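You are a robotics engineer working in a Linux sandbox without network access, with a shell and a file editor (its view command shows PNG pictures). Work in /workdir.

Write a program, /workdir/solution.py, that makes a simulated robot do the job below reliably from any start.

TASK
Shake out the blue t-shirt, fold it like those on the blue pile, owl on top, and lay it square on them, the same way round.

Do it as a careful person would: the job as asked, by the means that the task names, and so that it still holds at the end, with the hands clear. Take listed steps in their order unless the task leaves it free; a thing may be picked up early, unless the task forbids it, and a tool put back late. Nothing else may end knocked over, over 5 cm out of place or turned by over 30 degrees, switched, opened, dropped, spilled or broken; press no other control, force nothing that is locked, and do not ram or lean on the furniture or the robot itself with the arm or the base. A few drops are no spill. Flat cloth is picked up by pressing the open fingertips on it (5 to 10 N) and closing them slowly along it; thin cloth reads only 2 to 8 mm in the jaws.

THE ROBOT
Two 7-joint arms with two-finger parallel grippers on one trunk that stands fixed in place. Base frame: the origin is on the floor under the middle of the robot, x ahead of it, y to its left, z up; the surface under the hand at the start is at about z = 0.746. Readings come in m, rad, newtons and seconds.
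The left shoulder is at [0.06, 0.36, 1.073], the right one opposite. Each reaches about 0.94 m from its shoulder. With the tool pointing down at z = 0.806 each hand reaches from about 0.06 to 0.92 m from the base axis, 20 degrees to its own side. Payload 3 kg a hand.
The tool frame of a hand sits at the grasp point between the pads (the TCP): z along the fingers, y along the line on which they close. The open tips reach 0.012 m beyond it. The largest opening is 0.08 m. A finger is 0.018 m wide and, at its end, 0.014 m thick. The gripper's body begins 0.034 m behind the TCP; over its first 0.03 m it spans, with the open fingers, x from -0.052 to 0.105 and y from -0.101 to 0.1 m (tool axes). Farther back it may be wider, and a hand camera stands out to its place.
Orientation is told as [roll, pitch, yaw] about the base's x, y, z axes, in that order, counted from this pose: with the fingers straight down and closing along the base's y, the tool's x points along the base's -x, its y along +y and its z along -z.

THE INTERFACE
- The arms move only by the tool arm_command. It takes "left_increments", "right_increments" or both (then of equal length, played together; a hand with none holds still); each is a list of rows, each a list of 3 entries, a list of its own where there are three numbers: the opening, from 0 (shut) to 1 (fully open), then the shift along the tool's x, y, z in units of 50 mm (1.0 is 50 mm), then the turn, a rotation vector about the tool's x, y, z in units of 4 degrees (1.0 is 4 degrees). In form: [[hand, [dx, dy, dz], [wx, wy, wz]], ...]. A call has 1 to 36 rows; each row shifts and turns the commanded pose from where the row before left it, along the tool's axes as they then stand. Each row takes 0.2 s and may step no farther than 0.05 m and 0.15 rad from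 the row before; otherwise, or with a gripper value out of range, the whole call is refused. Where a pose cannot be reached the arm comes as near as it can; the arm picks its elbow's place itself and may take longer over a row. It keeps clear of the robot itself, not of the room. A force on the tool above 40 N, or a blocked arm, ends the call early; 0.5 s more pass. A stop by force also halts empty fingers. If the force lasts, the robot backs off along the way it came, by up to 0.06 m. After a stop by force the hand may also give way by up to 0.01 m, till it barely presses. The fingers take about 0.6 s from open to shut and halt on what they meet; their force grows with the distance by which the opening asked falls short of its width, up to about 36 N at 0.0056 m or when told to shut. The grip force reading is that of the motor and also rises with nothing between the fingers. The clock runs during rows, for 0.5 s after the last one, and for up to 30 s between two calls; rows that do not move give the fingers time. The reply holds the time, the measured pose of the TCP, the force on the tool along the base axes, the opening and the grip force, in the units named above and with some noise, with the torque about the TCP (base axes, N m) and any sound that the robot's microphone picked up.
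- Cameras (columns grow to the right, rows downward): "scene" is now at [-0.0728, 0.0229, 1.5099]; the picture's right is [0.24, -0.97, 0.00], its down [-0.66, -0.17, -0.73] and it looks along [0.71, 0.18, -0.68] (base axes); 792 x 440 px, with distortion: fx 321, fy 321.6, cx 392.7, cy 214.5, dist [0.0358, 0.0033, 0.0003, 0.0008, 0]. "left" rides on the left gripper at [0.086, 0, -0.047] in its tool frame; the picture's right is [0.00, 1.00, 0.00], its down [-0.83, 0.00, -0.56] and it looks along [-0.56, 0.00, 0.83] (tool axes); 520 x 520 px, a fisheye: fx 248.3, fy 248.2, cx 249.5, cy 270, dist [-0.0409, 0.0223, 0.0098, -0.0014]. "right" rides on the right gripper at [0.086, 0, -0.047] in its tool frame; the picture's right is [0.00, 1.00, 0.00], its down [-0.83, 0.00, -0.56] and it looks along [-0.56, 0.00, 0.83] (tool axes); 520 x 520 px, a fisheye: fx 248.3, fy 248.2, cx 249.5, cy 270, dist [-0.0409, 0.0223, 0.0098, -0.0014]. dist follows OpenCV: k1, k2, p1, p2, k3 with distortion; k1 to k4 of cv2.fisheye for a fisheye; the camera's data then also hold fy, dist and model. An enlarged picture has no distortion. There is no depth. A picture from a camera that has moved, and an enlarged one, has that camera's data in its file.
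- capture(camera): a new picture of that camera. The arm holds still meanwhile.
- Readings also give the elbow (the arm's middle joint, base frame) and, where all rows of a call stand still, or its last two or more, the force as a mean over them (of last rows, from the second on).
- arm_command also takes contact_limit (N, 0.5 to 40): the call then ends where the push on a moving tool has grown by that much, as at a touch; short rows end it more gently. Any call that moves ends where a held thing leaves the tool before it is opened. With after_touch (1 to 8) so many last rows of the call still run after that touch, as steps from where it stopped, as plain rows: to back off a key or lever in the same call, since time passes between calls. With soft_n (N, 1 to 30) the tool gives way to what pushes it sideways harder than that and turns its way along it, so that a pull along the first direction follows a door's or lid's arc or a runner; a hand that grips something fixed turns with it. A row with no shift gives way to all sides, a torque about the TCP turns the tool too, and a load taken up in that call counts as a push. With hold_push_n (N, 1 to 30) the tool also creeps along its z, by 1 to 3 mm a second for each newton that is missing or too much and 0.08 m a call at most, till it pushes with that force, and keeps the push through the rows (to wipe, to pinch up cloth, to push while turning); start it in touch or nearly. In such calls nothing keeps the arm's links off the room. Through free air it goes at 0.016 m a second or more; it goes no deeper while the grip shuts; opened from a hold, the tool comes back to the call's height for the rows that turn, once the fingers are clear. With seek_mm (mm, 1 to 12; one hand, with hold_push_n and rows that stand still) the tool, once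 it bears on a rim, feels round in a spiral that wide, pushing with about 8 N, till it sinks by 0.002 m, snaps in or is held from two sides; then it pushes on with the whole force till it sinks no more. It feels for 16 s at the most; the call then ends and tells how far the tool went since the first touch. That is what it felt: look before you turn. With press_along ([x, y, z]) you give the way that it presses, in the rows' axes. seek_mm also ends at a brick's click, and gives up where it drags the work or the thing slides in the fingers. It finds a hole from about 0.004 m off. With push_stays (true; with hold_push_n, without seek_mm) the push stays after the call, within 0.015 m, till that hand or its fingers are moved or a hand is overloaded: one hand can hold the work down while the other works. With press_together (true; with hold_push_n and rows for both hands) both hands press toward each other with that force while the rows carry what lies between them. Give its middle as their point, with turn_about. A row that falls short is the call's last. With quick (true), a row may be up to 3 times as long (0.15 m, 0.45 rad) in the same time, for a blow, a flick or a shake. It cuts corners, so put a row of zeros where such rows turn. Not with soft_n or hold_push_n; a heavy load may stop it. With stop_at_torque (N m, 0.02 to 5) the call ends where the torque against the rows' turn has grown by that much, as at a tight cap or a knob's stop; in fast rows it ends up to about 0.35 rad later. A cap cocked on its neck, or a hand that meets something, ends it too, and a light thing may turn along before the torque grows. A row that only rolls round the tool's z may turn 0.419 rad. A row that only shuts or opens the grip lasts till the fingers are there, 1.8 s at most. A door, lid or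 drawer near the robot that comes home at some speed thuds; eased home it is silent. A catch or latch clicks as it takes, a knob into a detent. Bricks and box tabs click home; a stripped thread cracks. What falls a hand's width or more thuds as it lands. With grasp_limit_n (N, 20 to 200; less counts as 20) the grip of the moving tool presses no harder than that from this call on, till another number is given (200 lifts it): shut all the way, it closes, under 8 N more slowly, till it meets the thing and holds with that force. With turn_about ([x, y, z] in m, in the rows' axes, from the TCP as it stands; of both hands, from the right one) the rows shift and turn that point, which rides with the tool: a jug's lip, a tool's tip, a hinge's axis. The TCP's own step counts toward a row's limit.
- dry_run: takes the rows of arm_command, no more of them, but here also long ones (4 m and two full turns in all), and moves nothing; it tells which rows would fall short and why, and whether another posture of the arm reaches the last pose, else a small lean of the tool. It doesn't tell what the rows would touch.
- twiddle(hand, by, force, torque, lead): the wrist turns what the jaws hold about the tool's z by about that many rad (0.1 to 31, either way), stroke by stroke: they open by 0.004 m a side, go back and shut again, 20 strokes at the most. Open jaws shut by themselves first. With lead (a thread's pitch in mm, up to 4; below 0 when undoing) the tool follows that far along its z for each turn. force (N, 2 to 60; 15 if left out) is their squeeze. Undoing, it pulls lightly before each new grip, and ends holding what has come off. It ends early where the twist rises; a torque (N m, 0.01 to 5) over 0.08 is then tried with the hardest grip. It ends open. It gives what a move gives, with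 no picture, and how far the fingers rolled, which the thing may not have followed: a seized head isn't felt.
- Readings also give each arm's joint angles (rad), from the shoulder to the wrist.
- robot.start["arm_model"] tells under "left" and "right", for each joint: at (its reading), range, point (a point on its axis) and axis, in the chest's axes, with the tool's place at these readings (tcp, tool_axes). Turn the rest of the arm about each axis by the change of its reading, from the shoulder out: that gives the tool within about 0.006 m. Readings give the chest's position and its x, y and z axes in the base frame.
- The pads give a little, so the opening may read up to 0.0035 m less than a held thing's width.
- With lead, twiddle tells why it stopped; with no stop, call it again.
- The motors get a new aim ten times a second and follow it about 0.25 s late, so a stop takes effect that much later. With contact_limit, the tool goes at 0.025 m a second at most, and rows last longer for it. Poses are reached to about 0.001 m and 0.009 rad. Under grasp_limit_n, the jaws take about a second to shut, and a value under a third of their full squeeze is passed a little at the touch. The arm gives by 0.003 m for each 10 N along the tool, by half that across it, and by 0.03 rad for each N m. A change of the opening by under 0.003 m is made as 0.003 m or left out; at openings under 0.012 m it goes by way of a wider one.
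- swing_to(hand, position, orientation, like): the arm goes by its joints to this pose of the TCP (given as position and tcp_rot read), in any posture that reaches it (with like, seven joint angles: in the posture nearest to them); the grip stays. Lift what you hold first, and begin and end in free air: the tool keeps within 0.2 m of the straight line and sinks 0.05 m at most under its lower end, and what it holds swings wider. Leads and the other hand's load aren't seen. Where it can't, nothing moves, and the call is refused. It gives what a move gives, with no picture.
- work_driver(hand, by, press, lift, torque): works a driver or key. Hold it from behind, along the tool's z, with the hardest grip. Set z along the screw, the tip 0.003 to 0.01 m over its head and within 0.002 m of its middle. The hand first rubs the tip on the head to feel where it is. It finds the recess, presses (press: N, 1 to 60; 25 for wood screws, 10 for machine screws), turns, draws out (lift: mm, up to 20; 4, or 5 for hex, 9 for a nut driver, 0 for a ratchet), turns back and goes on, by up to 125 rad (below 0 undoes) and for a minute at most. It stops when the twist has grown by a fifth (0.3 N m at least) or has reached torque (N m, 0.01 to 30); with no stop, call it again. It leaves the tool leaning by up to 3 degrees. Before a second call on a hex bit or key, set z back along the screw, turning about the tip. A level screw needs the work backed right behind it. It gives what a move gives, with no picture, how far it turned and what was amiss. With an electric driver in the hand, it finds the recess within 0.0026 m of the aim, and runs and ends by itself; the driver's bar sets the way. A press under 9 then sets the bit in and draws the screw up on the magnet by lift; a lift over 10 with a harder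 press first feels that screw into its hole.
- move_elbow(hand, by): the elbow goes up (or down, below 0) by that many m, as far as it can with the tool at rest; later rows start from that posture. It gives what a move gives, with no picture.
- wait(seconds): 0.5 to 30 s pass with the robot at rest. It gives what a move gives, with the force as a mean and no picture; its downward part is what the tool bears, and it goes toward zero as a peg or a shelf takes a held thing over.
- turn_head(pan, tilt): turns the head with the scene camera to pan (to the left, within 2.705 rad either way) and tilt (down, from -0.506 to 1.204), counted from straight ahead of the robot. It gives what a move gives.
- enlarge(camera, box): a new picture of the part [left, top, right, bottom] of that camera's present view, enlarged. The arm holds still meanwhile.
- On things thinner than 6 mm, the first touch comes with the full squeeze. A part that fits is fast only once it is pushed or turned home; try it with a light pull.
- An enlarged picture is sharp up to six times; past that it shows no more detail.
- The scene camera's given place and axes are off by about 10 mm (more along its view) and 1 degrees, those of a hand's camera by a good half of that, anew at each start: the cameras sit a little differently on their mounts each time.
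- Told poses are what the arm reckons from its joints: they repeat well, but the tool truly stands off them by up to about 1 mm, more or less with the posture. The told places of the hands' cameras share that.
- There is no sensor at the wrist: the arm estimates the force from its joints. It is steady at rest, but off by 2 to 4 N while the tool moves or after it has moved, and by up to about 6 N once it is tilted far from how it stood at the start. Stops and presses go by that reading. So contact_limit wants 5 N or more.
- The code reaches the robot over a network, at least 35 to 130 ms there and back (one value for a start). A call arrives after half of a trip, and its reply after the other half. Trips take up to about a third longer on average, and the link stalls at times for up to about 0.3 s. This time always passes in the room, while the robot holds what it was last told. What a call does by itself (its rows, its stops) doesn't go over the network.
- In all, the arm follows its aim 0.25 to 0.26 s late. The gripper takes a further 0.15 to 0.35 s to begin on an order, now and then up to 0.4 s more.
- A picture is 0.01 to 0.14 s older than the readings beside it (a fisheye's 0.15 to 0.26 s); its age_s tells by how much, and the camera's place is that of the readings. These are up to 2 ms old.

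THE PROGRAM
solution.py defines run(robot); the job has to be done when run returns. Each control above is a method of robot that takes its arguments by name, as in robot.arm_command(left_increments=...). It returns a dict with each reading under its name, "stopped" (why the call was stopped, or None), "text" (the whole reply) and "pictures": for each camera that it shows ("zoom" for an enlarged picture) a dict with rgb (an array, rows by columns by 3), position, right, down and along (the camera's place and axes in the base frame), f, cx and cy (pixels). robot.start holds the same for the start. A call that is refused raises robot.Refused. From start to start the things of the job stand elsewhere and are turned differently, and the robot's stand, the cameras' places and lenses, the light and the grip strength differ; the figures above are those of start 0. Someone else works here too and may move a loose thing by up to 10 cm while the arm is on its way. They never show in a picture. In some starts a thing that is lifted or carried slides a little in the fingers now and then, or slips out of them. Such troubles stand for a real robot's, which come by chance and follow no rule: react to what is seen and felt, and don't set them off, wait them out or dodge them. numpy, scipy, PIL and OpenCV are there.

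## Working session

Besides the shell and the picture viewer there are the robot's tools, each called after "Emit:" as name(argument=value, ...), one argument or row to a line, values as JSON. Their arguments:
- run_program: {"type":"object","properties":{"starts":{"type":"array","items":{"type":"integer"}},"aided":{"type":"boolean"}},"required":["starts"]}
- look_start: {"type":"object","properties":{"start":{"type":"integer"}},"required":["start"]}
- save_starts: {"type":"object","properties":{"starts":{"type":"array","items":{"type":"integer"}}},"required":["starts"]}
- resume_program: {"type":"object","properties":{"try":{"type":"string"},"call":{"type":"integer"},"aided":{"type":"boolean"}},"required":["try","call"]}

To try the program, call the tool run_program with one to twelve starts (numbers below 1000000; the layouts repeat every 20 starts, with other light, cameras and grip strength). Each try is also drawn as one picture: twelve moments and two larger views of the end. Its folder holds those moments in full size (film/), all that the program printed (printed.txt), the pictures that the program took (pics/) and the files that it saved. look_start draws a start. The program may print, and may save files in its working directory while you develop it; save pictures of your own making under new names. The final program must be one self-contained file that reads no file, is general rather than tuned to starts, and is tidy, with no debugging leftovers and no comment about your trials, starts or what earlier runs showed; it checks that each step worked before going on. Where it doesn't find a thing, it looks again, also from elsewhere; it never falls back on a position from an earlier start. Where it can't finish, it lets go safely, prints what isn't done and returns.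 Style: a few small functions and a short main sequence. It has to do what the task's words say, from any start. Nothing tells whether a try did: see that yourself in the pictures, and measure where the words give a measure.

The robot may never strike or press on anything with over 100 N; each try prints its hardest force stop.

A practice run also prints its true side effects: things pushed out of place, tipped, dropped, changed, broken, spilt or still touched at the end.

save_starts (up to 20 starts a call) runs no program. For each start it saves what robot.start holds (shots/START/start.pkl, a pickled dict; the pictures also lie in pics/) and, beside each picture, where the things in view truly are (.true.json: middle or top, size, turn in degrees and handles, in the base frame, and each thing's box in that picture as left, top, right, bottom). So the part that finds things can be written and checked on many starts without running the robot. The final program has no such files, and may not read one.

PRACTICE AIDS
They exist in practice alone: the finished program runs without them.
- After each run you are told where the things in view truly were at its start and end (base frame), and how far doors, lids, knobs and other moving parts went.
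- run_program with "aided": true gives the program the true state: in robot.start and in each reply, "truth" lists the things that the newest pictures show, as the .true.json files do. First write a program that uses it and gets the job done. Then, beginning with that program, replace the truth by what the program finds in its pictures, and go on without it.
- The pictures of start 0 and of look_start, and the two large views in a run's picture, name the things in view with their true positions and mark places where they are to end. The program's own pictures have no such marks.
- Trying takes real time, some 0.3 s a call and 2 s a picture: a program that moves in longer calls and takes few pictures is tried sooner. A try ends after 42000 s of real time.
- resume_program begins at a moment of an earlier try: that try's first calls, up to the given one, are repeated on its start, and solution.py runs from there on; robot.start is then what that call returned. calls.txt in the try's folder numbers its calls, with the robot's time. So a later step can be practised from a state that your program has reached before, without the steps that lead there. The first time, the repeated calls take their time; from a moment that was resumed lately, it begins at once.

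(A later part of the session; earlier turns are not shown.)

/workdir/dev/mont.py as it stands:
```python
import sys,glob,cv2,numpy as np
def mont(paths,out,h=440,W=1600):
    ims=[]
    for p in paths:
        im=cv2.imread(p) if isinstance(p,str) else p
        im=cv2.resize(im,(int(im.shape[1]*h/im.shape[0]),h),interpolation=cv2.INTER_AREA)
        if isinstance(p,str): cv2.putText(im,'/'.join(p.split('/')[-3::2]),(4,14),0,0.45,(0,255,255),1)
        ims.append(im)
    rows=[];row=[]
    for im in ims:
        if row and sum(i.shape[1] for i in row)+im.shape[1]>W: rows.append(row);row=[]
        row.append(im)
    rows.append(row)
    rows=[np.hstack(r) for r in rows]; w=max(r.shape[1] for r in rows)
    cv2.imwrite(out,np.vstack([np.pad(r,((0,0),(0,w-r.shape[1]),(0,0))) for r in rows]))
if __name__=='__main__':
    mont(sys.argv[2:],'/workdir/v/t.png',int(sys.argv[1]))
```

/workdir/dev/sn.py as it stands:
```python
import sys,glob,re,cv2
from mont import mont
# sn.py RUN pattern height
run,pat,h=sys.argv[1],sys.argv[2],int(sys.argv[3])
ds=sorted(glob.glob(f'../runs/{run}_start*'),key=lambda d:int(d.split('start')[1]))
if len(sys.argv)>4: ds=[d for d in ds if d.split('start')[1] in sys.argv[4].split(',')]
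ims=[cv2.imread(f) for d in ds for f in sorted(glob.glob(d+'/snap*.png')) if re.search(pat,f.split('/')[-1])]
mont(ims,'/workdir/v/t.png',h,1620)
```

Emit:
run_program(
  starts=[12,13,14,15,16,17,18,19,20,21,22,23],
)

```text
start 12: the program ran to its end; ended at 269 s after 122 calls; force stops 0; side effects: none; picture: runs/013_start12/film.png
truly, at the start (base frame, m): blue t-shirt middle [0.713, -0.16, 0.774], its own corners (two of the hem, then the upper outer ends) [[0.643, -0.196, 0.743], [0.705, -0.159, 0.743], [0.798, -0.23, 0.743], [0.632, -0.112, 0.743]], the middle of its top edge [0.799, -0.147, 0.747], 20% lying open; blue album page middle [0.612, -0.455, 0.756], turned -90.0 degrees; purple album page middle [0.524, -0.455, 0.756], turned -90.0 degrees; yellow album page middle [0.7, -0.455, 0.756], turned -90.0 degrees; spacer strip middle [0.662, -0.55, 0.755], turned -90.0 degrees; spacer strip middle [0.662, -0.6, 0.755], turned -90.0 degrees; yellow napkin middle [0.662, 0.434, 0.766], its own corners [[0.687, 0.53, 0.768], [0.654, 0.429, 0.742], [0.716, 0.334, 0.742], [0.728, 0.5, 0.742]], 29% lying open
truly, at the end (base frame, m): blue t-shirt middle [0.394, 0.43, 0.775], its own corners (two of the hem, then the upper outer ends) [[0.447, 0.34, 0.751], [0.398, 0.33, 0.754], [0.38, 0.388, 0.752], [0.411, 0.403, 0.789]], the middle of its top edge [0.507, 0.487, 0.785], 33% lying open; folded blue t-shirt middle [0.432, 0.509, 0.752], turned -103.0 degrees; folded blue t-shirt middle [0.444, 0.562, 0.773], turned -111.0 degrees; purple album page middle [0.524, -0.455, 0.756], turned -90.0 degrees; album back cover middle [0.552, -0.65, 0.767], turned -90.0 degrees; blue album page middle [0.612, -0.455, 0.756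], turned -90.0 degrees; yellow napkin middle [0.662, 0.434, 0.766], its own corners [[0.687, 0.53, 0.768], [0.654, 0.429, 0.742], [0.716, 0.334, 0.742], [0.728, 0.5, 0.742]], 29% lying open; spacer strip middle [0.662, -0.55, 0.755], turned -90.0 degrees; spacer strip middle [0.662, -0.6, 0.755], turned -90.0 degrees; spacer strip middle [0.662, -0.65, 0.755], turned -90.0 degrees; yellow album page middle [0.7, -0.455, 0.756], turned -90.0 degrees

start 13: the program ran to its end; ended at 263 s after 118 calls; force stops 0; side effects: tee pile tipped; tee pile on the floor; picture: runs/013_start13/film.png
truly, at the start (base frame, m): blue t-shirt middle [0.682, 0.049, 0.774], its own corners (two of the hem, then the upper outer ends) [[0.604, 0.032, 0.743], [0.674, 0.051, 0.743], [0.745, -0.041, 0.743], [0.616, 0.116, 0.743]], the middle of its top edge [0.768, 0.039, 0.747], 20% lying open; blue album page middle [0.612, -0.255, 0.756], turned -90.0 degrees; purple album page middle [0.524, -0.255, 0.756], turned -90.0 degrees; yellow album page middle [0.7, -0.255, 0.756], turned -90.0 degrees; spacer strip middle [0.662, -0.35, 0.755], turned -90.0 degrees; spacer strip middle [0.662, -0.4, 0.755], turned -90.0 degrees; album back cover middle [0.552, -0.45, 0.767], turned -90.0 degrees; spacer strip middle [0.662, -0.45, 0.755], turned -90.0 degrees
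truly, at the end (base frame, m): blue t-shirt middle [0.404, 0.697, 0.769], its own corners (two of the hem, then the upper outer ends) [[0.504, 0.765, 0.77], [0.498, 0.599, 0.759], [0.395, 0.734, 0.781], [0.4, 0.701, 0.781]], the middle of its top edge [0.518, 0.715, 0.765], 28% lying open; purple album page middle [0.524, -0.255, 0.756], turned -90.0 degrees; album back cover middle [0.552, -0.45, 0.767], turned -90.0 degrees; folded blue t-shirt middle [0.432, 0.761, 0.739], turned -97.0 degrees; blue album page middle [0.612, -0.255, 0.756], turned -90.0 degrees; yellow napkin middle [0.662, 0.633, 0.766], its own corners [[0.688, 0.73, 0.768], [0.655, 0.628, 0.742], [0.716, 0.534, 0.742], [0.728, 0.699, 0.742]], 29% lying open; spacer strip middle [0.662, -0.35, 0.755], turned -90.0 degrees; spacer strip middle [0.662, -0.4, 0.755], turned -90.0 degrees; spacer strip middle [0.662, -0.45, 0.755], turned -90.0 degrees; yellow album page middle [0.7, -0.255, 0.756], turned -90.0 degrees

start 14: the program ran to its end; ended at 257 s after 121 calls; force stops 0; side effects: none; picture: runs/013_start14/film.png
truly, at the start (base frame, m): blue t-shirt middle [0.669, 0.001, 0.774], its own corners (two of the hem, then the upper outer ends) [[0.592, 0.022, 0.743], [0.664, 0.007, 0.743], [0.684, -0.108, 0.743], [0.642, 0.092, 0.743]], the middle of its top edge [0.741, -0.047, 0.747], 21% lying open; purple album page middle [0.524, -0.305, 0.756], turned -90.0 degrees; blue album page middle [0.612, -0.305, 0.756], turned -90.0 degrees; spacer strip middle [0.662, -0.4, 0.755], turned -90.0 degrees; yellow album page middle [0.7, -0.305, 0.756], turned -90.0 degrees; spacer strip middle [0.662, -0.45, 0.755], turned -90.0 degrees; album back cover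 middle [0.552, -0.5, 0.767], turned -90.0 degrees; spacer strip middle [0.662, -0.5, 0.755], turned -90.0 degrees
truly, at the end (base frame, m): blue t-shirt middle [0.405, 0.568, 0.78], its own corners (two of the hem, then the upper outer ends) [[0.462, 0.522, 0.772], [0.376, 0.448, 0.766], [0.361, 0.522, 0.759], [0.412, 0.566, 0.81]], the middle of its top edge [0.515, 0.622, 0.785], 32% lying open; folded blue t-shirt middle [0.427, 0.674, 0.773], turned -101.0 degrees; purple album page middle [0.524, -0.305, 0.756], turned -90.0 degrees; album back cover middle [0.552, -0.5, 0.767], turned -90.0 degrees; blue album page middle [0.612, -0.305, 0.756], turned -90.0 degrees; yellow napkin middle [0.662, 0.584, 0.766], its own corners [[0.687, 0.68, 0.768], [0.654, 0.579, 0.742], [0.716, 0.484, 0.742], [0.728, 0.65, 0.742]], 29% lying open; spacer strip middle [0.662, -0.4, 0.755], turned -90.0 degrees; spacer strip middle [0.662, -0.45, 0.755], turned -90.0 degrees; spacer strip middle [0.662, -0.5, 0.755], turned -90.0 degrees; yellow album page middle [0.7, -0.305, 0.756], turned -90.0 degrees

start 15: the program ran to its end; ended at 279 s after 127 calls; force stops 0; side effects: none; picture: runs/013_start15/film.png
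truly, at the start (base frame, m): blue t-shirt middle [0.706, -0.018, 0.774], its own corners (two of the hem, then the upper outer ends) [[0.627, -0.007, 0.743], [0.7, -0.013, 0.743], [0.735, -0.125, 0.743], [0.667, 0.068, 0.743]], the middle of its top edge [0.784, -0.057, 0.747], 21% lying open; purple album page middle [0.574, -0.305, 0.756], turned -90.0 degrees; blue album page middle [0.662, -0.305, 0.756], turned -90.0 degrees; spacer strip middle [0.712, -0.4, 0.755], turned -90.0 degrees; yellow album page middle [0.75, -0.305, 0.756], turned -90.0 degrees; album back cover middle [0.602, -0.5, 0.767], turned -90.0 degrees; spacer strip middle [0.712, -0.45, 0.755], turned -90.0 degrees; spacer strip middle [0.712, -0.5, 0.755], turned -90.0 degrees
truly, at the end (base frame, m): blue t-shirt middle [0.444, 0.635, 0.797], its own corners (two of the hem, then the upper outer ends) [[0.545, 0.685, 0.79], [0.537, 0.564, 0.793], [0.44, 0.683, 0.799], [0.446, 0.623, 0.802]], the middle of its top edge [0.56, 0.65, 0.785], 27% lying open; folded blue t-shirt middle [0.469, 0.651, 0.773], turned -96.0 degrees; folded blue t-shirt middle [0.477, 0.641, 0.752], turned -94.0 degrees; purple album page middle [0.574, -0.305, 0.756], turned -90.0 degrees; album back cover middle [0.602, -0.5, 0.767], turned -90.0 degrees; blue album page middle [0.662, -0.305, 0.756], turned -90.0 degrees; yellow napkin middle [0.712, 0.584, 0.766], its own corners [[0.737, 0.68, 0.768], [0.704, 0.579, 0.742], [0.766, 0.484, 0.742], [0.778, 0.65, 0.742]], 29% lying open; spacer strip middle [0.712, -0.4, 0.755], turned -90.0 degrees; spacer strip middle [0.712, -0.45, 0.755], turned -90.0 degrees; spacer strip middle [0.712, -0.5, 0.755], turned -90.0 degrees; yellow album page middle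 [0.75, -0.305, 0.756], turned -90.0 degrees

start 16: the program ran to its end; ended at 281 s after 123 calls; force stops 0; side effects: none; picture: runs/013_start16/film.png
truly, at the start (base frame, m): blue t-shirt middle [0.736, 0.172, 0.774], its own corners (two of the hem, then the upper outer ends) [[0.659, 0.193, 0.743], [0.731, 0.178, 0.743], [0.751, 0.063, 0.743], [0.709, 0.262, 0.743]], the middle of its top edge [0.808, 0.123, 0.747], 20% lying open; purple album page middle [0.524, -0.155, 0.756], turned -90.0 degrees; blue album page middle [0.612, -0.155, 0.756], turned -90.0 degrees; spacer strip middle [0.662, -0.25, 0.755], turned -90.0 degrees; yellow album page middle [0.7, -0.155, 0.756], turned -90.0 degrees; spacer strip middle [0.662, -0.3, 0.755], turned -90.0 degrees; album back cover middle [0.552, -0.35, 0.767], turned -90.0 degrees; spacer strip middle [0.662, -0.35, 0.755], turned -90.0 degrees
truly, at the end (base frame, m): blue t-shirt middle [0.403, 0.754, 0.798], its own corners (two of the hem, then the upper outer ends) [[0.503, 0.827, 0.785], [0.474, 0.702, 0.801], [0.391, 0.697, 0.8], [0.409, 0.741, 0.805]], the middle of its top edge [0.515, 0.765, 0.787], 27% lying open; folded blue t-shirt middle [0.419, 0.77, 0.773], turned -89.0 degrees; folded blue t-shirt middle [0.429, 0.774, 0.752], turned -91.0 degrees; album back cover middle [0.552, -0.35, 0.767], turned -90.0 degrees; purple album page middle [0.524, -0.155, 0.756], turned -90.0 degrees; yellow napkin middle [0.662, 0.733, 0.766], its own corners [[0.688, 0.83, 0.768], [0.655, 0.728, 0.742], [0.716, 0.634, 0.742], [0.728, 0.799, 0.742]], 29% lying open; spacer strip middle [0.662, -0.35, 0.755], turned -90.0 degrees; spacer strip middle [0.662, -0.3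, 0.755], turned -90.0 degrees; spacer strip middle [0.662, -0.25, 0.755], turned -90.0 degrees; blue album page middle [0.612, -0.155, 0.756], turned -90.0 degrees; yellow album page middle [0.7, -0.155, 0.756], turned -90.0 degrees

start 17: the program ran to its end; ended at 282 s after 126 calls; force stops 0; side effects: none; picture: runs/013_start17/film.png
truly, at the start (base frame, m): blue t-shirt middle [0.756, 0.151, 0.774], its own corners (two of the hem, then the upper outer ends) [[0.68, 0.175, 0.743], [0.751, 0.156, 0.743], [0.767, 0.041, 0.743], [0.732, 0.242, 0.743]], the middle of its top edge [0.826, 0.1, 0.747], 21% lying open; blue album page middle [0.662, -0.155, 0.756], turned -90.0 degrees; yellow album page middle [0.75, -0.155, 0.756], turned -90.0 degrees; purple album page middle [0.574, -0.155, 0.756], turned -90.0 degrees; spacer strip middle [0.712, -0.25, 0.755], turned -90.0 degrees; spacer strip middle [0.712, -0.3, 0.755], turned -90.0 degrees; spacer strip middle [0.712, -0.35, 0.755], turned -90.0 degrees; album back cover middle [0.602, -0.35, 0.767], turned -90.0 degrees; album leaflet middle [0.963, -0.35, 0.873], turned -90.0 degrees
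truly, at the end (base frame, m): blue t-shirt middle [0.452, 0.749, 0.797], its own corners (two of the hem, then the upper outer ends) [[0.527, 0.825, 0.785], [0.541, 0.68, 0.789], [0.453, 0.767, 0.794], [0.457, 0.749, 0.803]], the middle of its top edge [0.565, 0.775, 0.785], 28% lying open; folded blue t-shirt middle [0.469, 0.77, 0.773], turned -89.0 degrees; folded blue t-shirt middle [0.479, 0.774, 0.752], turned -91.0 degrees; album back cover middle [0.602, -0.35, 0.767], turned -90.0 degrees; purple album page middle [0.574, -0.155, 0.756], turned -90.0 degrees; yellow napkin middle [0.712, 0.733, 0.766], its own corners [[0.738, 0.83, 0.768], [0.705, 0.728, 0.742], [0.766, 0.634, 0.742], [0.778, 0.799, 0.742]], 29% lying open; spacer strip middle [0.712, -0.35, 0.755], turned -90.0 degrees; spacer strip middle [0.712, -0.3, 0.755], turned -90.0 degrees; spacer strip middle [0.712, -0.25, 0.755], turned -90.0 degrees; blue album page middle [0.662, -0.155, 0.756], turned -90.0 degrees

start 18: the program ran to its end; ended at 263 s after 122 calls; force stops 0; side effects: tee pile tipped; tee pile tipped; tee pile on the floor; tee pile on the floor; tee pile was pushed out of place; tee pile was pushed out of place; picture: runs/013_start18/film.png
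truly, at the start (base frame, m): blue t-shirt middle [0.718, 0.1, 0.774], its own corners (two of the hem, then the upper outer ends) [[0.639, 0.103, 0.743], [0.711, 0.104, 0.743], [0.758, -0.003, 0.743], [0.67, 0.182, 0.743]], the middle of its top edge [0.799, 0.07, 0.747], 21% lying open; blue album page middle [0.612, -0.205, 0.756], turned -90.0 degrees; spacer strip middle [0.662, -0.3, 0.755], turned -90.0 degrees; purple album page middle [0.524, -0.205, 0.756], turned -90.0 degrees; yellow album page middle [0.7, -0.205, 0.756], turned -90.0 degrees; spacer strip middle [0.662, -0.35, 0.755], turned -90.0 degrees; spacer strip middle [0.662, -0.4, 0.755], turned -90.0 degrees; album back cover middle [0.552, -0.4, 0.767], turned -90.0 degrees; album leaflet middle [0.913, -0.4, 0.873], turned -90.0 degrees
truly, at the end (base frame, m): blue t-shirt middle [0.403, 0.739, 0.757], its own corners (two of the hem, then the upper outer ends) [[0.456, 0.761, 0.756], [0.484, 0.691, 0.752], [0.388, 0.714, 0.749], [0.432, 0.727, 0.759]], the middle of its top edge [0.518, 0.765, 0.744], 26% lying open; album back cover middle [0.552, -0.4, 0.767], turned -90.0 degrees; purple album page middle [0.524, -0.205, 0.756], turned -90.0 degrees; yellow napkin middle [0.662, 0.683, 0.766], its own corners [[0.688, 0.78, 0.768], [0.655, 0.678, 0.742], [0.716, 0.584, 0.742], [0.728, 0.749, 0.742]], 29% lying open; blue album page middle [0.612, -0.205, 0.756], turned -90.0 degrees; spacer strip middle [0.662, -0.35, 0.755], turned -90.0 degrees; spacer strip middle [0.662, -0.3, 0.755], turned -90.0 degrees; spacer strip middle [0.662, -0.4, 0.755], turned -90.0 degrees; yellow album page middle [0.7, -0.205, 0.756], turned -90.0 degrees

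start 19: the program ran to its end; ended at 276 s after 127 calls; force stops 0; side effects: tee pile tipped; tee pile on the floor; picture: runs/013_start19/film.png
truly, at the start (base frame, m): blue t-shirt middle [0.665, 0.108, 0.774], its own corners (two of the hem, then the upper outer ends) [[0.588, 0.128, 0.743], [0.659, 0.113, 0.743], [0.681, -0.001, 0.743], [0.637, 0.198, 0.743]], the middle of its top edge [0.737, 0.06, 0.747], 21% lying open; blue album page middle [0.612, -0.205, 0.756], turned -90.0 degrees; purple album page middle [0.524, -0.205, 0.756], turned -90.0 degrees; yellow album page middle [0.7, -0.205, 0.756], turned -90.0 degrees; spacer strip middle [0.662, -0.3, 0.755], turned -90.0 degrees; spacer strip middle [0.662, -0.35, 0.755], turned -90.0 degrees; album back cover middle [0.552, -0.4, 0.767], turned -90.0 degrees; spacer strip middle [0.662, -0.4, 0.755], turned -90.0 degrees
truly, at the end (base frame, m): blue t-shirt middle [0.407, 0.741, 0.77], its own corners (two of the hem, then the upper outer ends) [[0.511, 0.789, 0.769], [0.494, 0.667, 0.754], [0.395, 0.744, 0.774], [0.408, 0.712, 0.764]], the middle of its top edge [0.524, 0.749, 0.762], 27% lying open; album back cover middle [0.552, -0.4, 0.767], turned -90.0 degrees; purple album page middle [0.524, -0.205, 0.756], turned -90.0 degrees; yellow napkin middle [0.662, 0.683, 0.766], its own corners [[0.688, 0.78, 0.768], [0.655, 0.678, 0.742], [0.716, 0.584, 0.742], [0.728, 0.749, 0.742]], 29% lying open; blue album page middle [0.612, -0.205, 0.756], turned -90.0 degrees; spacer strip middle [0.662, -0.35, 0.755], turned -90.0 degrees; spacer strip middle [0.662, -0.3, 0.755], turned -90.0 degrees; spacer strip middle [0.662, -0.4, 0.755], turned -90.0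 degrees; yellow album page middle [0.7, -0.205, 0.756], turned -90.0 degrees

start 20: the program ran to its end; ended at 288 s after 131 calls; force stops 1, the hardest at 40 N; side effects: none; picture: runs/013_start20/film.png
truly, at the start (base frame, m): blue t-shirt middle [0.692, 0.244, 0.774], its own corners (two of the hem, then the upper outer ends) [[0.616, 0.222, 0.743], [0.684, 0.246, 0.743], [0.762, 0.159, 0.743], [0.621, 0.307, 0.743]], the middle of its top edge [0.779, 0.241, 0.747], 20% lying open; spacer strip middle [0.662, -0.15, 0.755], turned -90.0 degrees; blue album page middle [0.612, -0.055, 0.756], turned -90.0 degrees; yellow album page middle [0.7, -0.055, 0.756], turned -90.0 degrees; spacer strip middle [0.662, -0.2, 0.755], turned -90.0 degrees; purple album page middle [0.524, -0.055, 0.756], turned -90.0 degrees; spacer strip middle [0.662, -0.25, 0.755], turned -90.0 degrees; album back cover middle [0.552, -0.25, 0.767], turned -90.0 degrees; album leaflet middle [0.913, -0.25, 0.873], turned -90.0 degrees
truly, at the end (base frame, m): blue t-shirt middle [0.401, 0.877, 0.792], its own corners (two of the hem, then the upper outer ends) [[0.487, 0.91, 0.798], [0.44, 0.858, 0.792], [0.384, 0.848, 0.778], [0.404, 0.826, 0.794]], the middle of its top edge [0.512, 0.876, 0.786], 24% lying open; folded blue t-shirt middle [0.428, 0.894, 0.752], turned -93.0 degrees; folded blue t-shirt middle [0.419, 0.949, 0.773], turned -92.0 degrees; album back cover middle [0.552, -0.25, 0.767], turned -90.0 degrees; yellow napkin middle [0.662, 0.834, 0.766], its own corners [[0.687, 0.93, 0.768], [0.654, 0.829, 0.742], [0.716, 0.734, 0.742], [0.728, 0.9, 0.742]], 29% lying open; spacer strip middle [0.662, -0.25, 0.755], turned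 -90.0 degrees; spacer strip middle [0.662, -0.2, 0.755], turned -90.0 degrees; purple album page middle [0.524, -0.055, 0.756], turned -90.0 degrees; spacer strip middle [0.662, -0.15, 0.755], turned -90.0 degrees

start 21: the program ran to its end; ended at 271 s after 125 calls; force stops 0; side effects: none; picture: runs/013_start21/film.png
truly, at the start (base frame, m): blue t-shirt middle [0.709, 0.25, 0.774], its own corners (two of the hem, then the upper outer ends) [[0.633, 0.228, 0.743], [0.702, 0.252, 0.743], [0.779, 0.164, 0.743], [0.639, 0.313, 0.743]], the middle of its top edge [0.796, 0.246, 0.747], 20% lying open; purple album page middle [0.524, -0.055, 0.756], turned -90.0 degrees; blue album page middle [0.612, -0.055, 0.756], turned -90.0 degrees; spacer strip middle [0.662, -0.15, 0.755], turned -90.0 degrees; album back cover middle [0.552, -0.25, 0.767], turned -90.0 degrees; yellow album page middle [0.7, -0.055, 0.756], turned -90.0 degrees; spacer strip middle [0.662, -0.2, 0.755], turned -90.0 degrees; spacer strip middle [0.662, -0.25, 0.755], turned -90.0 degrees
truly, at the end (base frame, m): blue t-shirt middle [0.407, 0.774, 0.782], its own corners (two of the hem, then the upper outer ends) [[0.498, 0.823, 0.791], [0.496, 0.728, 0.744], [0.389, 0.804, 0.798], [0.446, 0.744, 0.766]], the middle of its top edge [0.518, 0.791, 0.779], 22% lying open; folded blue t-shirt middle [0.419, 0.87, 0.773], turned -89.0 degrees; folded blue t-shirt middle [0.429, 0.874, 0.752], turned -91.0 degrees; album back cover middle [0.552, -0.25, 0.767], turned -90.0 degrees; yellow napkin middle [0.662, 0.833, 0.766], its own corners [[0.688, 0.93, 0.768], [0.655, 0.828, 0.742], [0.716, 0.734, 0.742], [0.728, 0.899, 0.742]], 29% lying open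; spacer strip middle [0.662, -0.25, 0.755], turned -90.0 degrees; spacer strip middle [0.662, -0.2, 0.755], turned -90.0 degrees; purple album page middle [0.524, -0.055, 0.756], turned -90.0 degrees; spacer strip middle [0.662, -0.15, 0.755], turned -90.0 degrees

start 22: the program ran to its end; ended at 285 s after 130 calls; force stops 0; side effects: none; picture: runs/013_start22/film.png
truly, at the start (base frame, m): blue t-shirt middle [0.707, 0.176, 0.774], its own corners (two of the hem, then the upper outer ends) [[0.632, 0.15, 0.743], [0.7, 0.178, 0.743], [0.782, 0.095, 0.743], [0.633, 0.235, 0.743]], the middle of its top edge [0.794, 0.177, 0.747], 21% lying open; blue album page middle [0.612, -0.155, 0.756], turned -90.0 degrees; purple album page middle [0.524, -0.155, 0.756], turned -90.0 degrees; spacer strip middle [0.662, -0.25, 0.755], turned -90.0 degrees; yellow album page middle [0.7, -0.155, 0.756], turned -90.0 degrees; spacer strip middle [0.662, -0.3, 0.755], turned -90.0 degrees; spacer strip middle [0.662, -0.35, 0.755], turned -90.0 degrees; album back cover middle [0.552, -0.35, 0.767], turned -90.0 degrees; album leaflet middle [0.913, -0.35, 0.873], turned -90.0 degrees
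truly, at the end (base frame, m): blue t-shirt middle [0.4, 0.759, 0.798], its own corners (two of the hem, then the upper outer ends) [[0.457, 0.8, 0.792], [0.49, 0.669, 0.782], [0.378, 0.716, 0.792], [0.406, 0.731, 0.808]], the middle of its top edge [0.515, 0.774, 0.785], 27% lying open; folded blue t-shirt middle [0.419, 0.771, 0.773], turned -89.0 degrees; folded blue t-shirt middle [0.429, 0.775, 0.752], turned -91.0 degrees; album back cover middle [0.552, -0.35, 0.767], turned -90.0 degrees; purple album page middle [0.524, -0.155, 0.756], turned -90.0 degrees; yellow napkin middle [0.662, 0.734, 0.766], its own corners [[0.687, 0.83, 0.768], [0.654, 0.729, 0.742], [0.716, 0.634, 0.742], [0.728, 0.8, 0.742]], 29% lying open; spacer strip middle [0.662, -0.35, 0.755], turned -90.0 degrees; spacer strip middle [0.662, -0.3, 0.755], turned -90.0 degrees; spacer strip middle [0.662, -0.25, 0.755], turned -90.0 degrees; blue album page middle [0.612, -0.155, 0.756], turned -90.0 degrees; yellow album page middle [0.7, -0.155, 0.756], turned -90.0 degrees

start 23: the program ran to its end; ended at 270 s after 121 calls; force stops 0; side effects: none; picture: runs/013_start23/film.png
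truly, at the start (base frame, m): blue t-shirt middle [0.691, -0.021, 0.774], its own corners (two of the hem, then the upper outer ends) [[0.613, -0.038, 0.743], [0.683, -0.019, 0.743], [0.754, -0.112, 0.743], [0.625, 0.047, 0.743]], the middle of its top edge [0.777, -0.031, 0.747], 20% lying open; purple album page middle [0.574, -0.305, 0.756], turned -90.0 degrees; blue album page middle [0.662, -0.305, 0.756], turned -90.0 degrees; yellow album page middle [0.75, -0.305, 0.756], turned -90.0 degrees; spacer strip middle [0.712, -0.4, 0.755], turned -90.0 degrees; album back cover middle [0.602, -0.5, 0.767], turned -90.0 degrees; spacer strip middle [0.712, -0.45, 0.755], turned -90.0 degrees; spacer strip middle [0.712, -0.5, 0.755], turned -90.0 degrees; yellow napkin middle [0.712, 0.583, 0.766], its own corners [[0.738, 0.68, 0.768], [0.705, 0.578, 0.742], [0.766, 0.484, 0.742], [0.778, 0.649, 0.742]], 29% lying open
truly, at the end (base frame, m): blue t-shirt middle [0.45, 0.559, 0.784], its own corners (two of the hem, then the upper outer ends) [[0.513, 0.704, 0.793], [0.49, 0.523, 0.751], [0.471, 0.578, 0.804], [0.485, 0.533, 0.789]], the middle of its top edge [0.568, 0.521, 0.765], 27% lying open; folded blue t-shirt middle [0.472, 0.654, 0.773], turned -96.0 degrees; folded blue t-shirt middle [0.479, 0.631, 0.752], turned -93.0 degrees; purple album page middle [0.574, -0.305, 0.756], turned -90.0 degrees; album back cover middle [0.602, -0.5, 0.767], turned -90.0 degrees; blue album page middle [0.662, -0.305, 0.756], turned -90.0 degrees; yellow napkin middle [0.712, 0.583, 0.766], its own corners [[0.738, 0.68, 0.768], [0.705, 0.578, 0.742], [0.766, 0.484, 0.742], [0.778, 0.649, 0.742]], 29% lying open; spacer strip middle [0.712, -0.4, 0.755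], turned -90.0 degrees; spacer strip middle [0.712, -0.45, 0.755], turned -90.0 degrees; spacer strip middle [0.712, -0.5, 0.755], turned -90.0 degrees
```

```bash
cd /workdir/dev; python3 sn.py 013 'strip|cross|packet|end' 200
```

```text
(no output)
```

View /workdir/v/t.png

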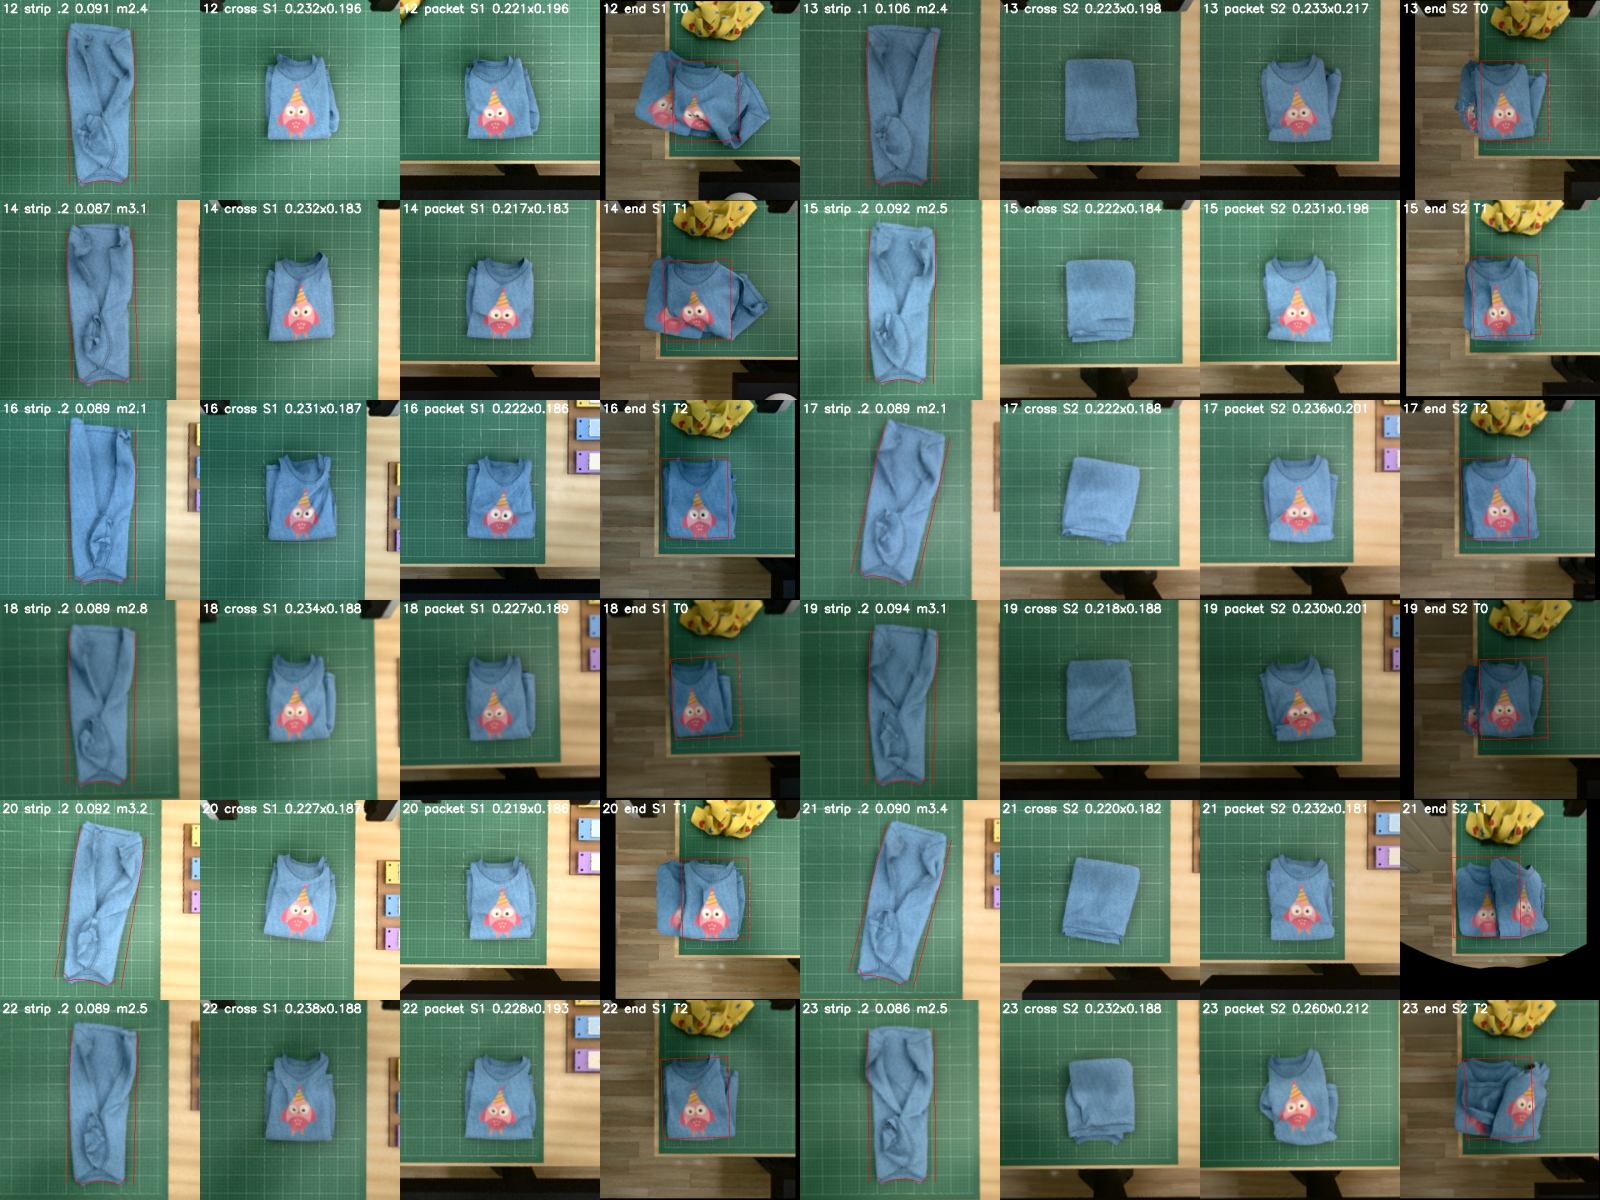

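```bash
cd /workdir/dev
python3 - <<'E'
import glob,cv2
from mont import mont
ims=[]
for s in (16,17,22):
    d=f'../runs/013_start{s}/'
    ims.append(cv2.imread(glob.glob(d+'snap*packet.png')[0])[60:300,60:300])
    ims.append(cv2.imread(glob.glob(d+'snap*end.png')[0])[60:300,60:300])
    ims.append(cv2.imread(sorted(glob.glob(d+'pics/*left.png'))[-1])[60:420,70:430])
    ims.append(cv2.imread(glob.glob(d+'snap*strip.png')[0])[20:340,20:340])
mont(ims,'../v/t.png',400,1620)
E
cd ../runs; for s in 12 13 14 15 16 17 18 19 20 21 22 23; do echo -n "$s: "; grep -E "^grab|NOT|stopped|left the" 013_start$s/log.txt | cut -c1-100 | sed 's/grab //' | tr '\n' ' '; echo; done; tail -14 013_start21/log.txt | cut -c1-220 | head -8
```

```text
12: [4.9, 6.1] [3.2, 3.5] [3.8] [2.9] [3.8] [3.2] [3.2, 3.5] [8.1, 8.1] [3.8] 
13: [4.4, 5.3] [3.4, 3.2] [3.6] [3.1] [3.6] [3.6, 2.9] [7.1, 5.8] [6.1] 
14: [4.7, 3.2] [3.2, 3.6] [3.2] [3.2] [4.7] [4.0] [2.9, 2.2] [6.8, 7.6] [4.3] 
15: [4.1, 3.4] [3.1, 3.4] [4.6] [2.6] [6.5] [3.8] [4.8, 3.1] [6.5, 7.0] [4.8] 
16: [4.9] [4.9, 5.8] [2.7, 4.3] [2.9] [4.3] [4.3] [2.0, 8.3] [7.7, 7.5] [6.6] 
17: [4.5] [4.8, 4.3] [2.9, 3.4] [3.0] [3.4] [2.7] [3.5] [4.3, 2.9] [6.1, 7.8] [6.6] 
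18: [3.6, 2.9] [3.1, 3.6] [3.4] [2.6] [4.1] [3.6] [7.0, 3.4] [7.4, 7.0] [5.3] 
19: [4.2, 3.2] [4.0, 3.4] [3.6] [2.8] [4.4] [4.2] [3.8, 3.2] [6.4, 8.4] [5.6] 
20: [7 arm 2s t=13] stopped in row 5 (left hand): the force on the tool passed its limit at 40 N (the re [3.8] [4.2, 6.7] [3.4, 3.2] [3.4] [4.6] [4.2] [3.2] [2.3, 2.7] [7.3, 5.7] [5.9] 
21: [4.2] [4.7, 3.9] [3.1, 3.1] [3.1] [2.9] [2.9] [3.6] [3.2, 3.1] [7.0, 6.5] [4.6] 
22: [4.7] [4.7, 3.2] [3.5, 3.6] [3.6] [3.2] [3.5] [4.3] [4.2, 8.6] [7.3, 8.8] [6.6] 
23: [4.9, 4.1] [2.9, 3.4] [3.6] [3.1] [3.2] [2.7] [4.1, 3.2] [5.6, 5.9] [4.0] 
[114 arm 12s t=249]  l:0.416,0.285,0.775 0.02,0.00,0.00 F1,-0,1 w60.1 e1.35
[115 arm 41s t=250]  l:0.416,0.284,0.766 0.02,0.00,-0.00 F0,0,2 w60.1 e1.34
[116 arm 41s t=252]  l:0.416,0.284,0.764 0.02,0.00,-0.01 F-0,0,6 w60.1 e1.34
[117 arm 39s t=253]  l:0.416,0.284,0.764 0.01,-0.00,-0.00 F1,-2,6 w4.6 e1.34
grab [4.6]
[118 arm 133s t=259]  l:0.418,0.829,0.846 0.02,-0.00,0.00 F-0,-1,-2 w4.6 e1.05
[119 arm 32s t=261]  l:0.418,0.829,0.846 0.01,-0.00,0.00 F-1,-0,-1 w60.1 e1.05
[120 arm 1s t=262]  l:0.417,0.830,0.947 0.01,-0.00,0.00 F0,-1,-0 w60.1 e1.14
```

View /workdir/v/t.png

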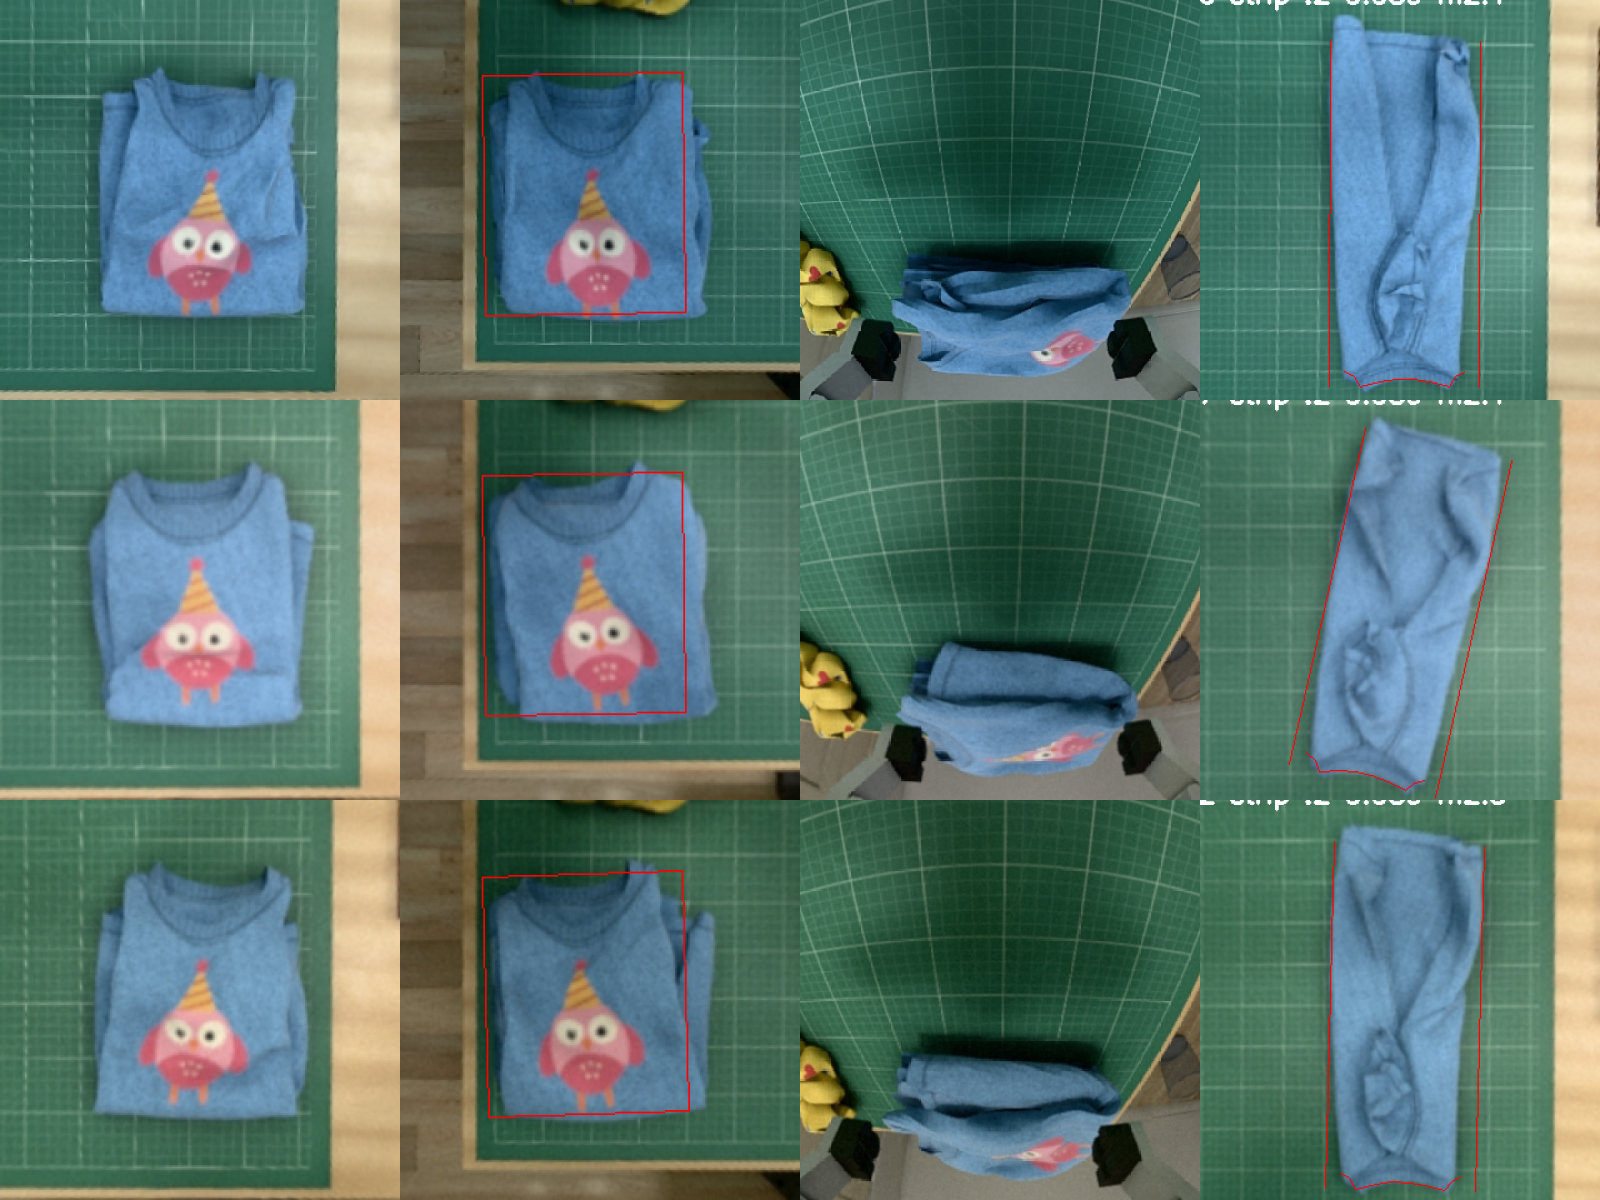

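```bash
cd /workdir/dev; python3 sn.py 013 'side|strip' 322 13,15,20; cd ../runs; for s in 13 15 20; do grep -E "^frame|^snap.*(side|strip)" 013_start$s/log.txt | tr '\n' ' ' | cut -c1-600; echo; done; sed -n 6,9p 013_start20/log.txt | cut -c1-330; for s in 20 21 16 12; do tail -22 013_start$s/log.txt | grep -oE "l:[^ ]* |e[01]\.[0-9]+" | tr '\n' ' '; echo; done
```

```text
frame [0.307 0.11 ] -0.0 z 0.7422 S 1 T 0 rise 0.55 snap 3 side1.0 0.209 m2.4 frame [0.297 0.105] 0.017 snap 4 side1.1 0.143 m2.1 frame [0.298 0.112] -0.013 snap 5 side-1.0 0.220 m2.1 frame [0.298 0.111] -0.016 snap 6 strip .1 0.106 m2.4 

frame [0.361 0.068] -0.0 z 0.7423 S 1 T 1 rise 0.55 snap 3 side1.0 0.208 m3.0 frame [0.35  0.062] 0.017 snap 4 side1.1 0.144 m2.7 frame [0.351 0.071] -0.007 snap 5 side-1.0 0.204 m2.5 frame [0.353 0.068] -0.005 snap 6 side-1.1 0.147 m2.4 frame [0.348 0.056] 0.018 snap 7 strip .2 0.092 m2.5 

frame [0.307 0.308] -0.2 z 0.7422 S 0 T 1 rise 0.8 snap 4 side1.0 0.225 m3.7 frame [0.298 0.293] -0.18 snap 5 side1.1 0.133 m3.1 frame [0.303 0.296] -0.185 snap 6 side-1.0 0.201 m2.7 frame [0.303 0.294] -0.159 snap 7 side-1.1 0.146 m2.8 frame [0.299 0.285] -0.141 snap 8 strip .2 0.092 m3.2 

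[6 arm 1s t=11]  l:0.425,0.417,0.759 0.00,-0.00,-0.00 F1,0,1 w39.9 e1.35
[7 arm 2s t=13] stopped in row 5 (left hand): the force on the tool passed its limit at 40 N (the readings are from after the stop); the commanded l:0.425,0.417,0.754 0.00,-0.00,-0.00 F2,1,0 w39.9 e1.34
[8 arm 2s t=14]  l:0.425,0.417,0.754 0.00,0.00,0.00 F-1,0,8 w39.9 e1.34
[9 arm 3s t=17]  r:0.420,-0.351,1.042 0.00,-0.00,0.00 F-1,-0,2 w80.0 e1.39
l:0.544,0.314,0.771  e1.32 e1.20 l:0.338,0.278,0.770  e1.37 e1.28 l:0.339,0.278,0.771  e1.37 e1.27 l:0.337,0.307,0.894  e1.39 e1.35 e1.37 l:0.496,0.207,1.043  e1.39 l:0.423,0.290,0.773  e1.34 l:0.423,0.290,0.764  e1.34 l:0.423,0.290,0.762  e1.34 l:0.423,0.291,0.762  e1.34 l:0.417,0.952,0.807  e1.22 l:0.417,0.952,0.806  e1.22 l:0.417,0.951,0.905  e1.27 l:0.467,0.873,1.065  e1.31 l:0.419,0.673,0.884  e1.38 l:0.420,0.808,1.041  e1.38 
l:0.590,0.273,0.995  e1.35 e1.29 l:0.341,0.268,0.775  e1.36 e1.29 l:0.341,0.268,0.775  e1.36 e1.29 l:0.340,0.301,0.894  e1.35 e1.36 e1.38 l:0.497,0.202,1.042  e1.39 l:0.416,0.285,0.775  e1.35 l:0.416,0.284,0.766  e1.34 l:0.416,0.284,0.764  e1.34 l:0.416,0.284,0.764  e1.34 l:0.418,0.829,0.846  e1.05 l:0.418,0.829,0.846  e1.05 l:0.417,0.830,0.947  e1.14 l:0.423,0.832,0.955  e1.20 l:0.418,0.674,0.885  e1.12 l:0.420,0.802,1.043  e1.25 
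l:0.337,0.178,0.772  e1.35 e1.31 l:0.337,0.178,0.772  e1.35 e1.31 l:0.336,0.206,0.895  e1.36 e1.38 e1.35 l:0.498,0.111,1.043  e1.38 l:0.428,0.191,0.775  e1.33 l:0.428,0.190,0.766  e1.33 l:0.428,0.190,0.762  e1.33 l:0.428,0.190,0.761  e1.33 l:0.428,0.190,0.762  e1.33 l:0.416,0.830,0.830  e1.03 l:0.416,0.830,0.830  e1.03 l:0.416,0.830,0.930  e1.12 l:0.468,0.774,1.065  e1.15 l:0.420,0.573,0.885  e1.11 l:0.420,0.709,1.044  e1.26 
l:0.523,0.063,0.770  e1.29 e1.30 l:0.334,0.173,0.769  e1.35 e1.32 l:0.334,0.173,0.770  e1.35 e1.32 l:0.335,0.197,0.894  e1.36 e1.39 e1.40 l:0.496,0.101,1.043  e1.38 l:0.412,0.184,0.774  e1.34 l:0.412,0.184,0.764  e1.33 l:0.412,0.184,0.762  e1.33 l:0.413,0.183,0.762  e1.33 l:0.413,0.555,0.806  e1.34 l:0.413,0.556,0.806  e1.34 l:0.413,0.556,0.906  e1.38 l:0.467,0.471,1.065  e1.35 l:0.423,0.272,0.884  e1.17 l:0.421,0.408,1.044  e1.31 
```

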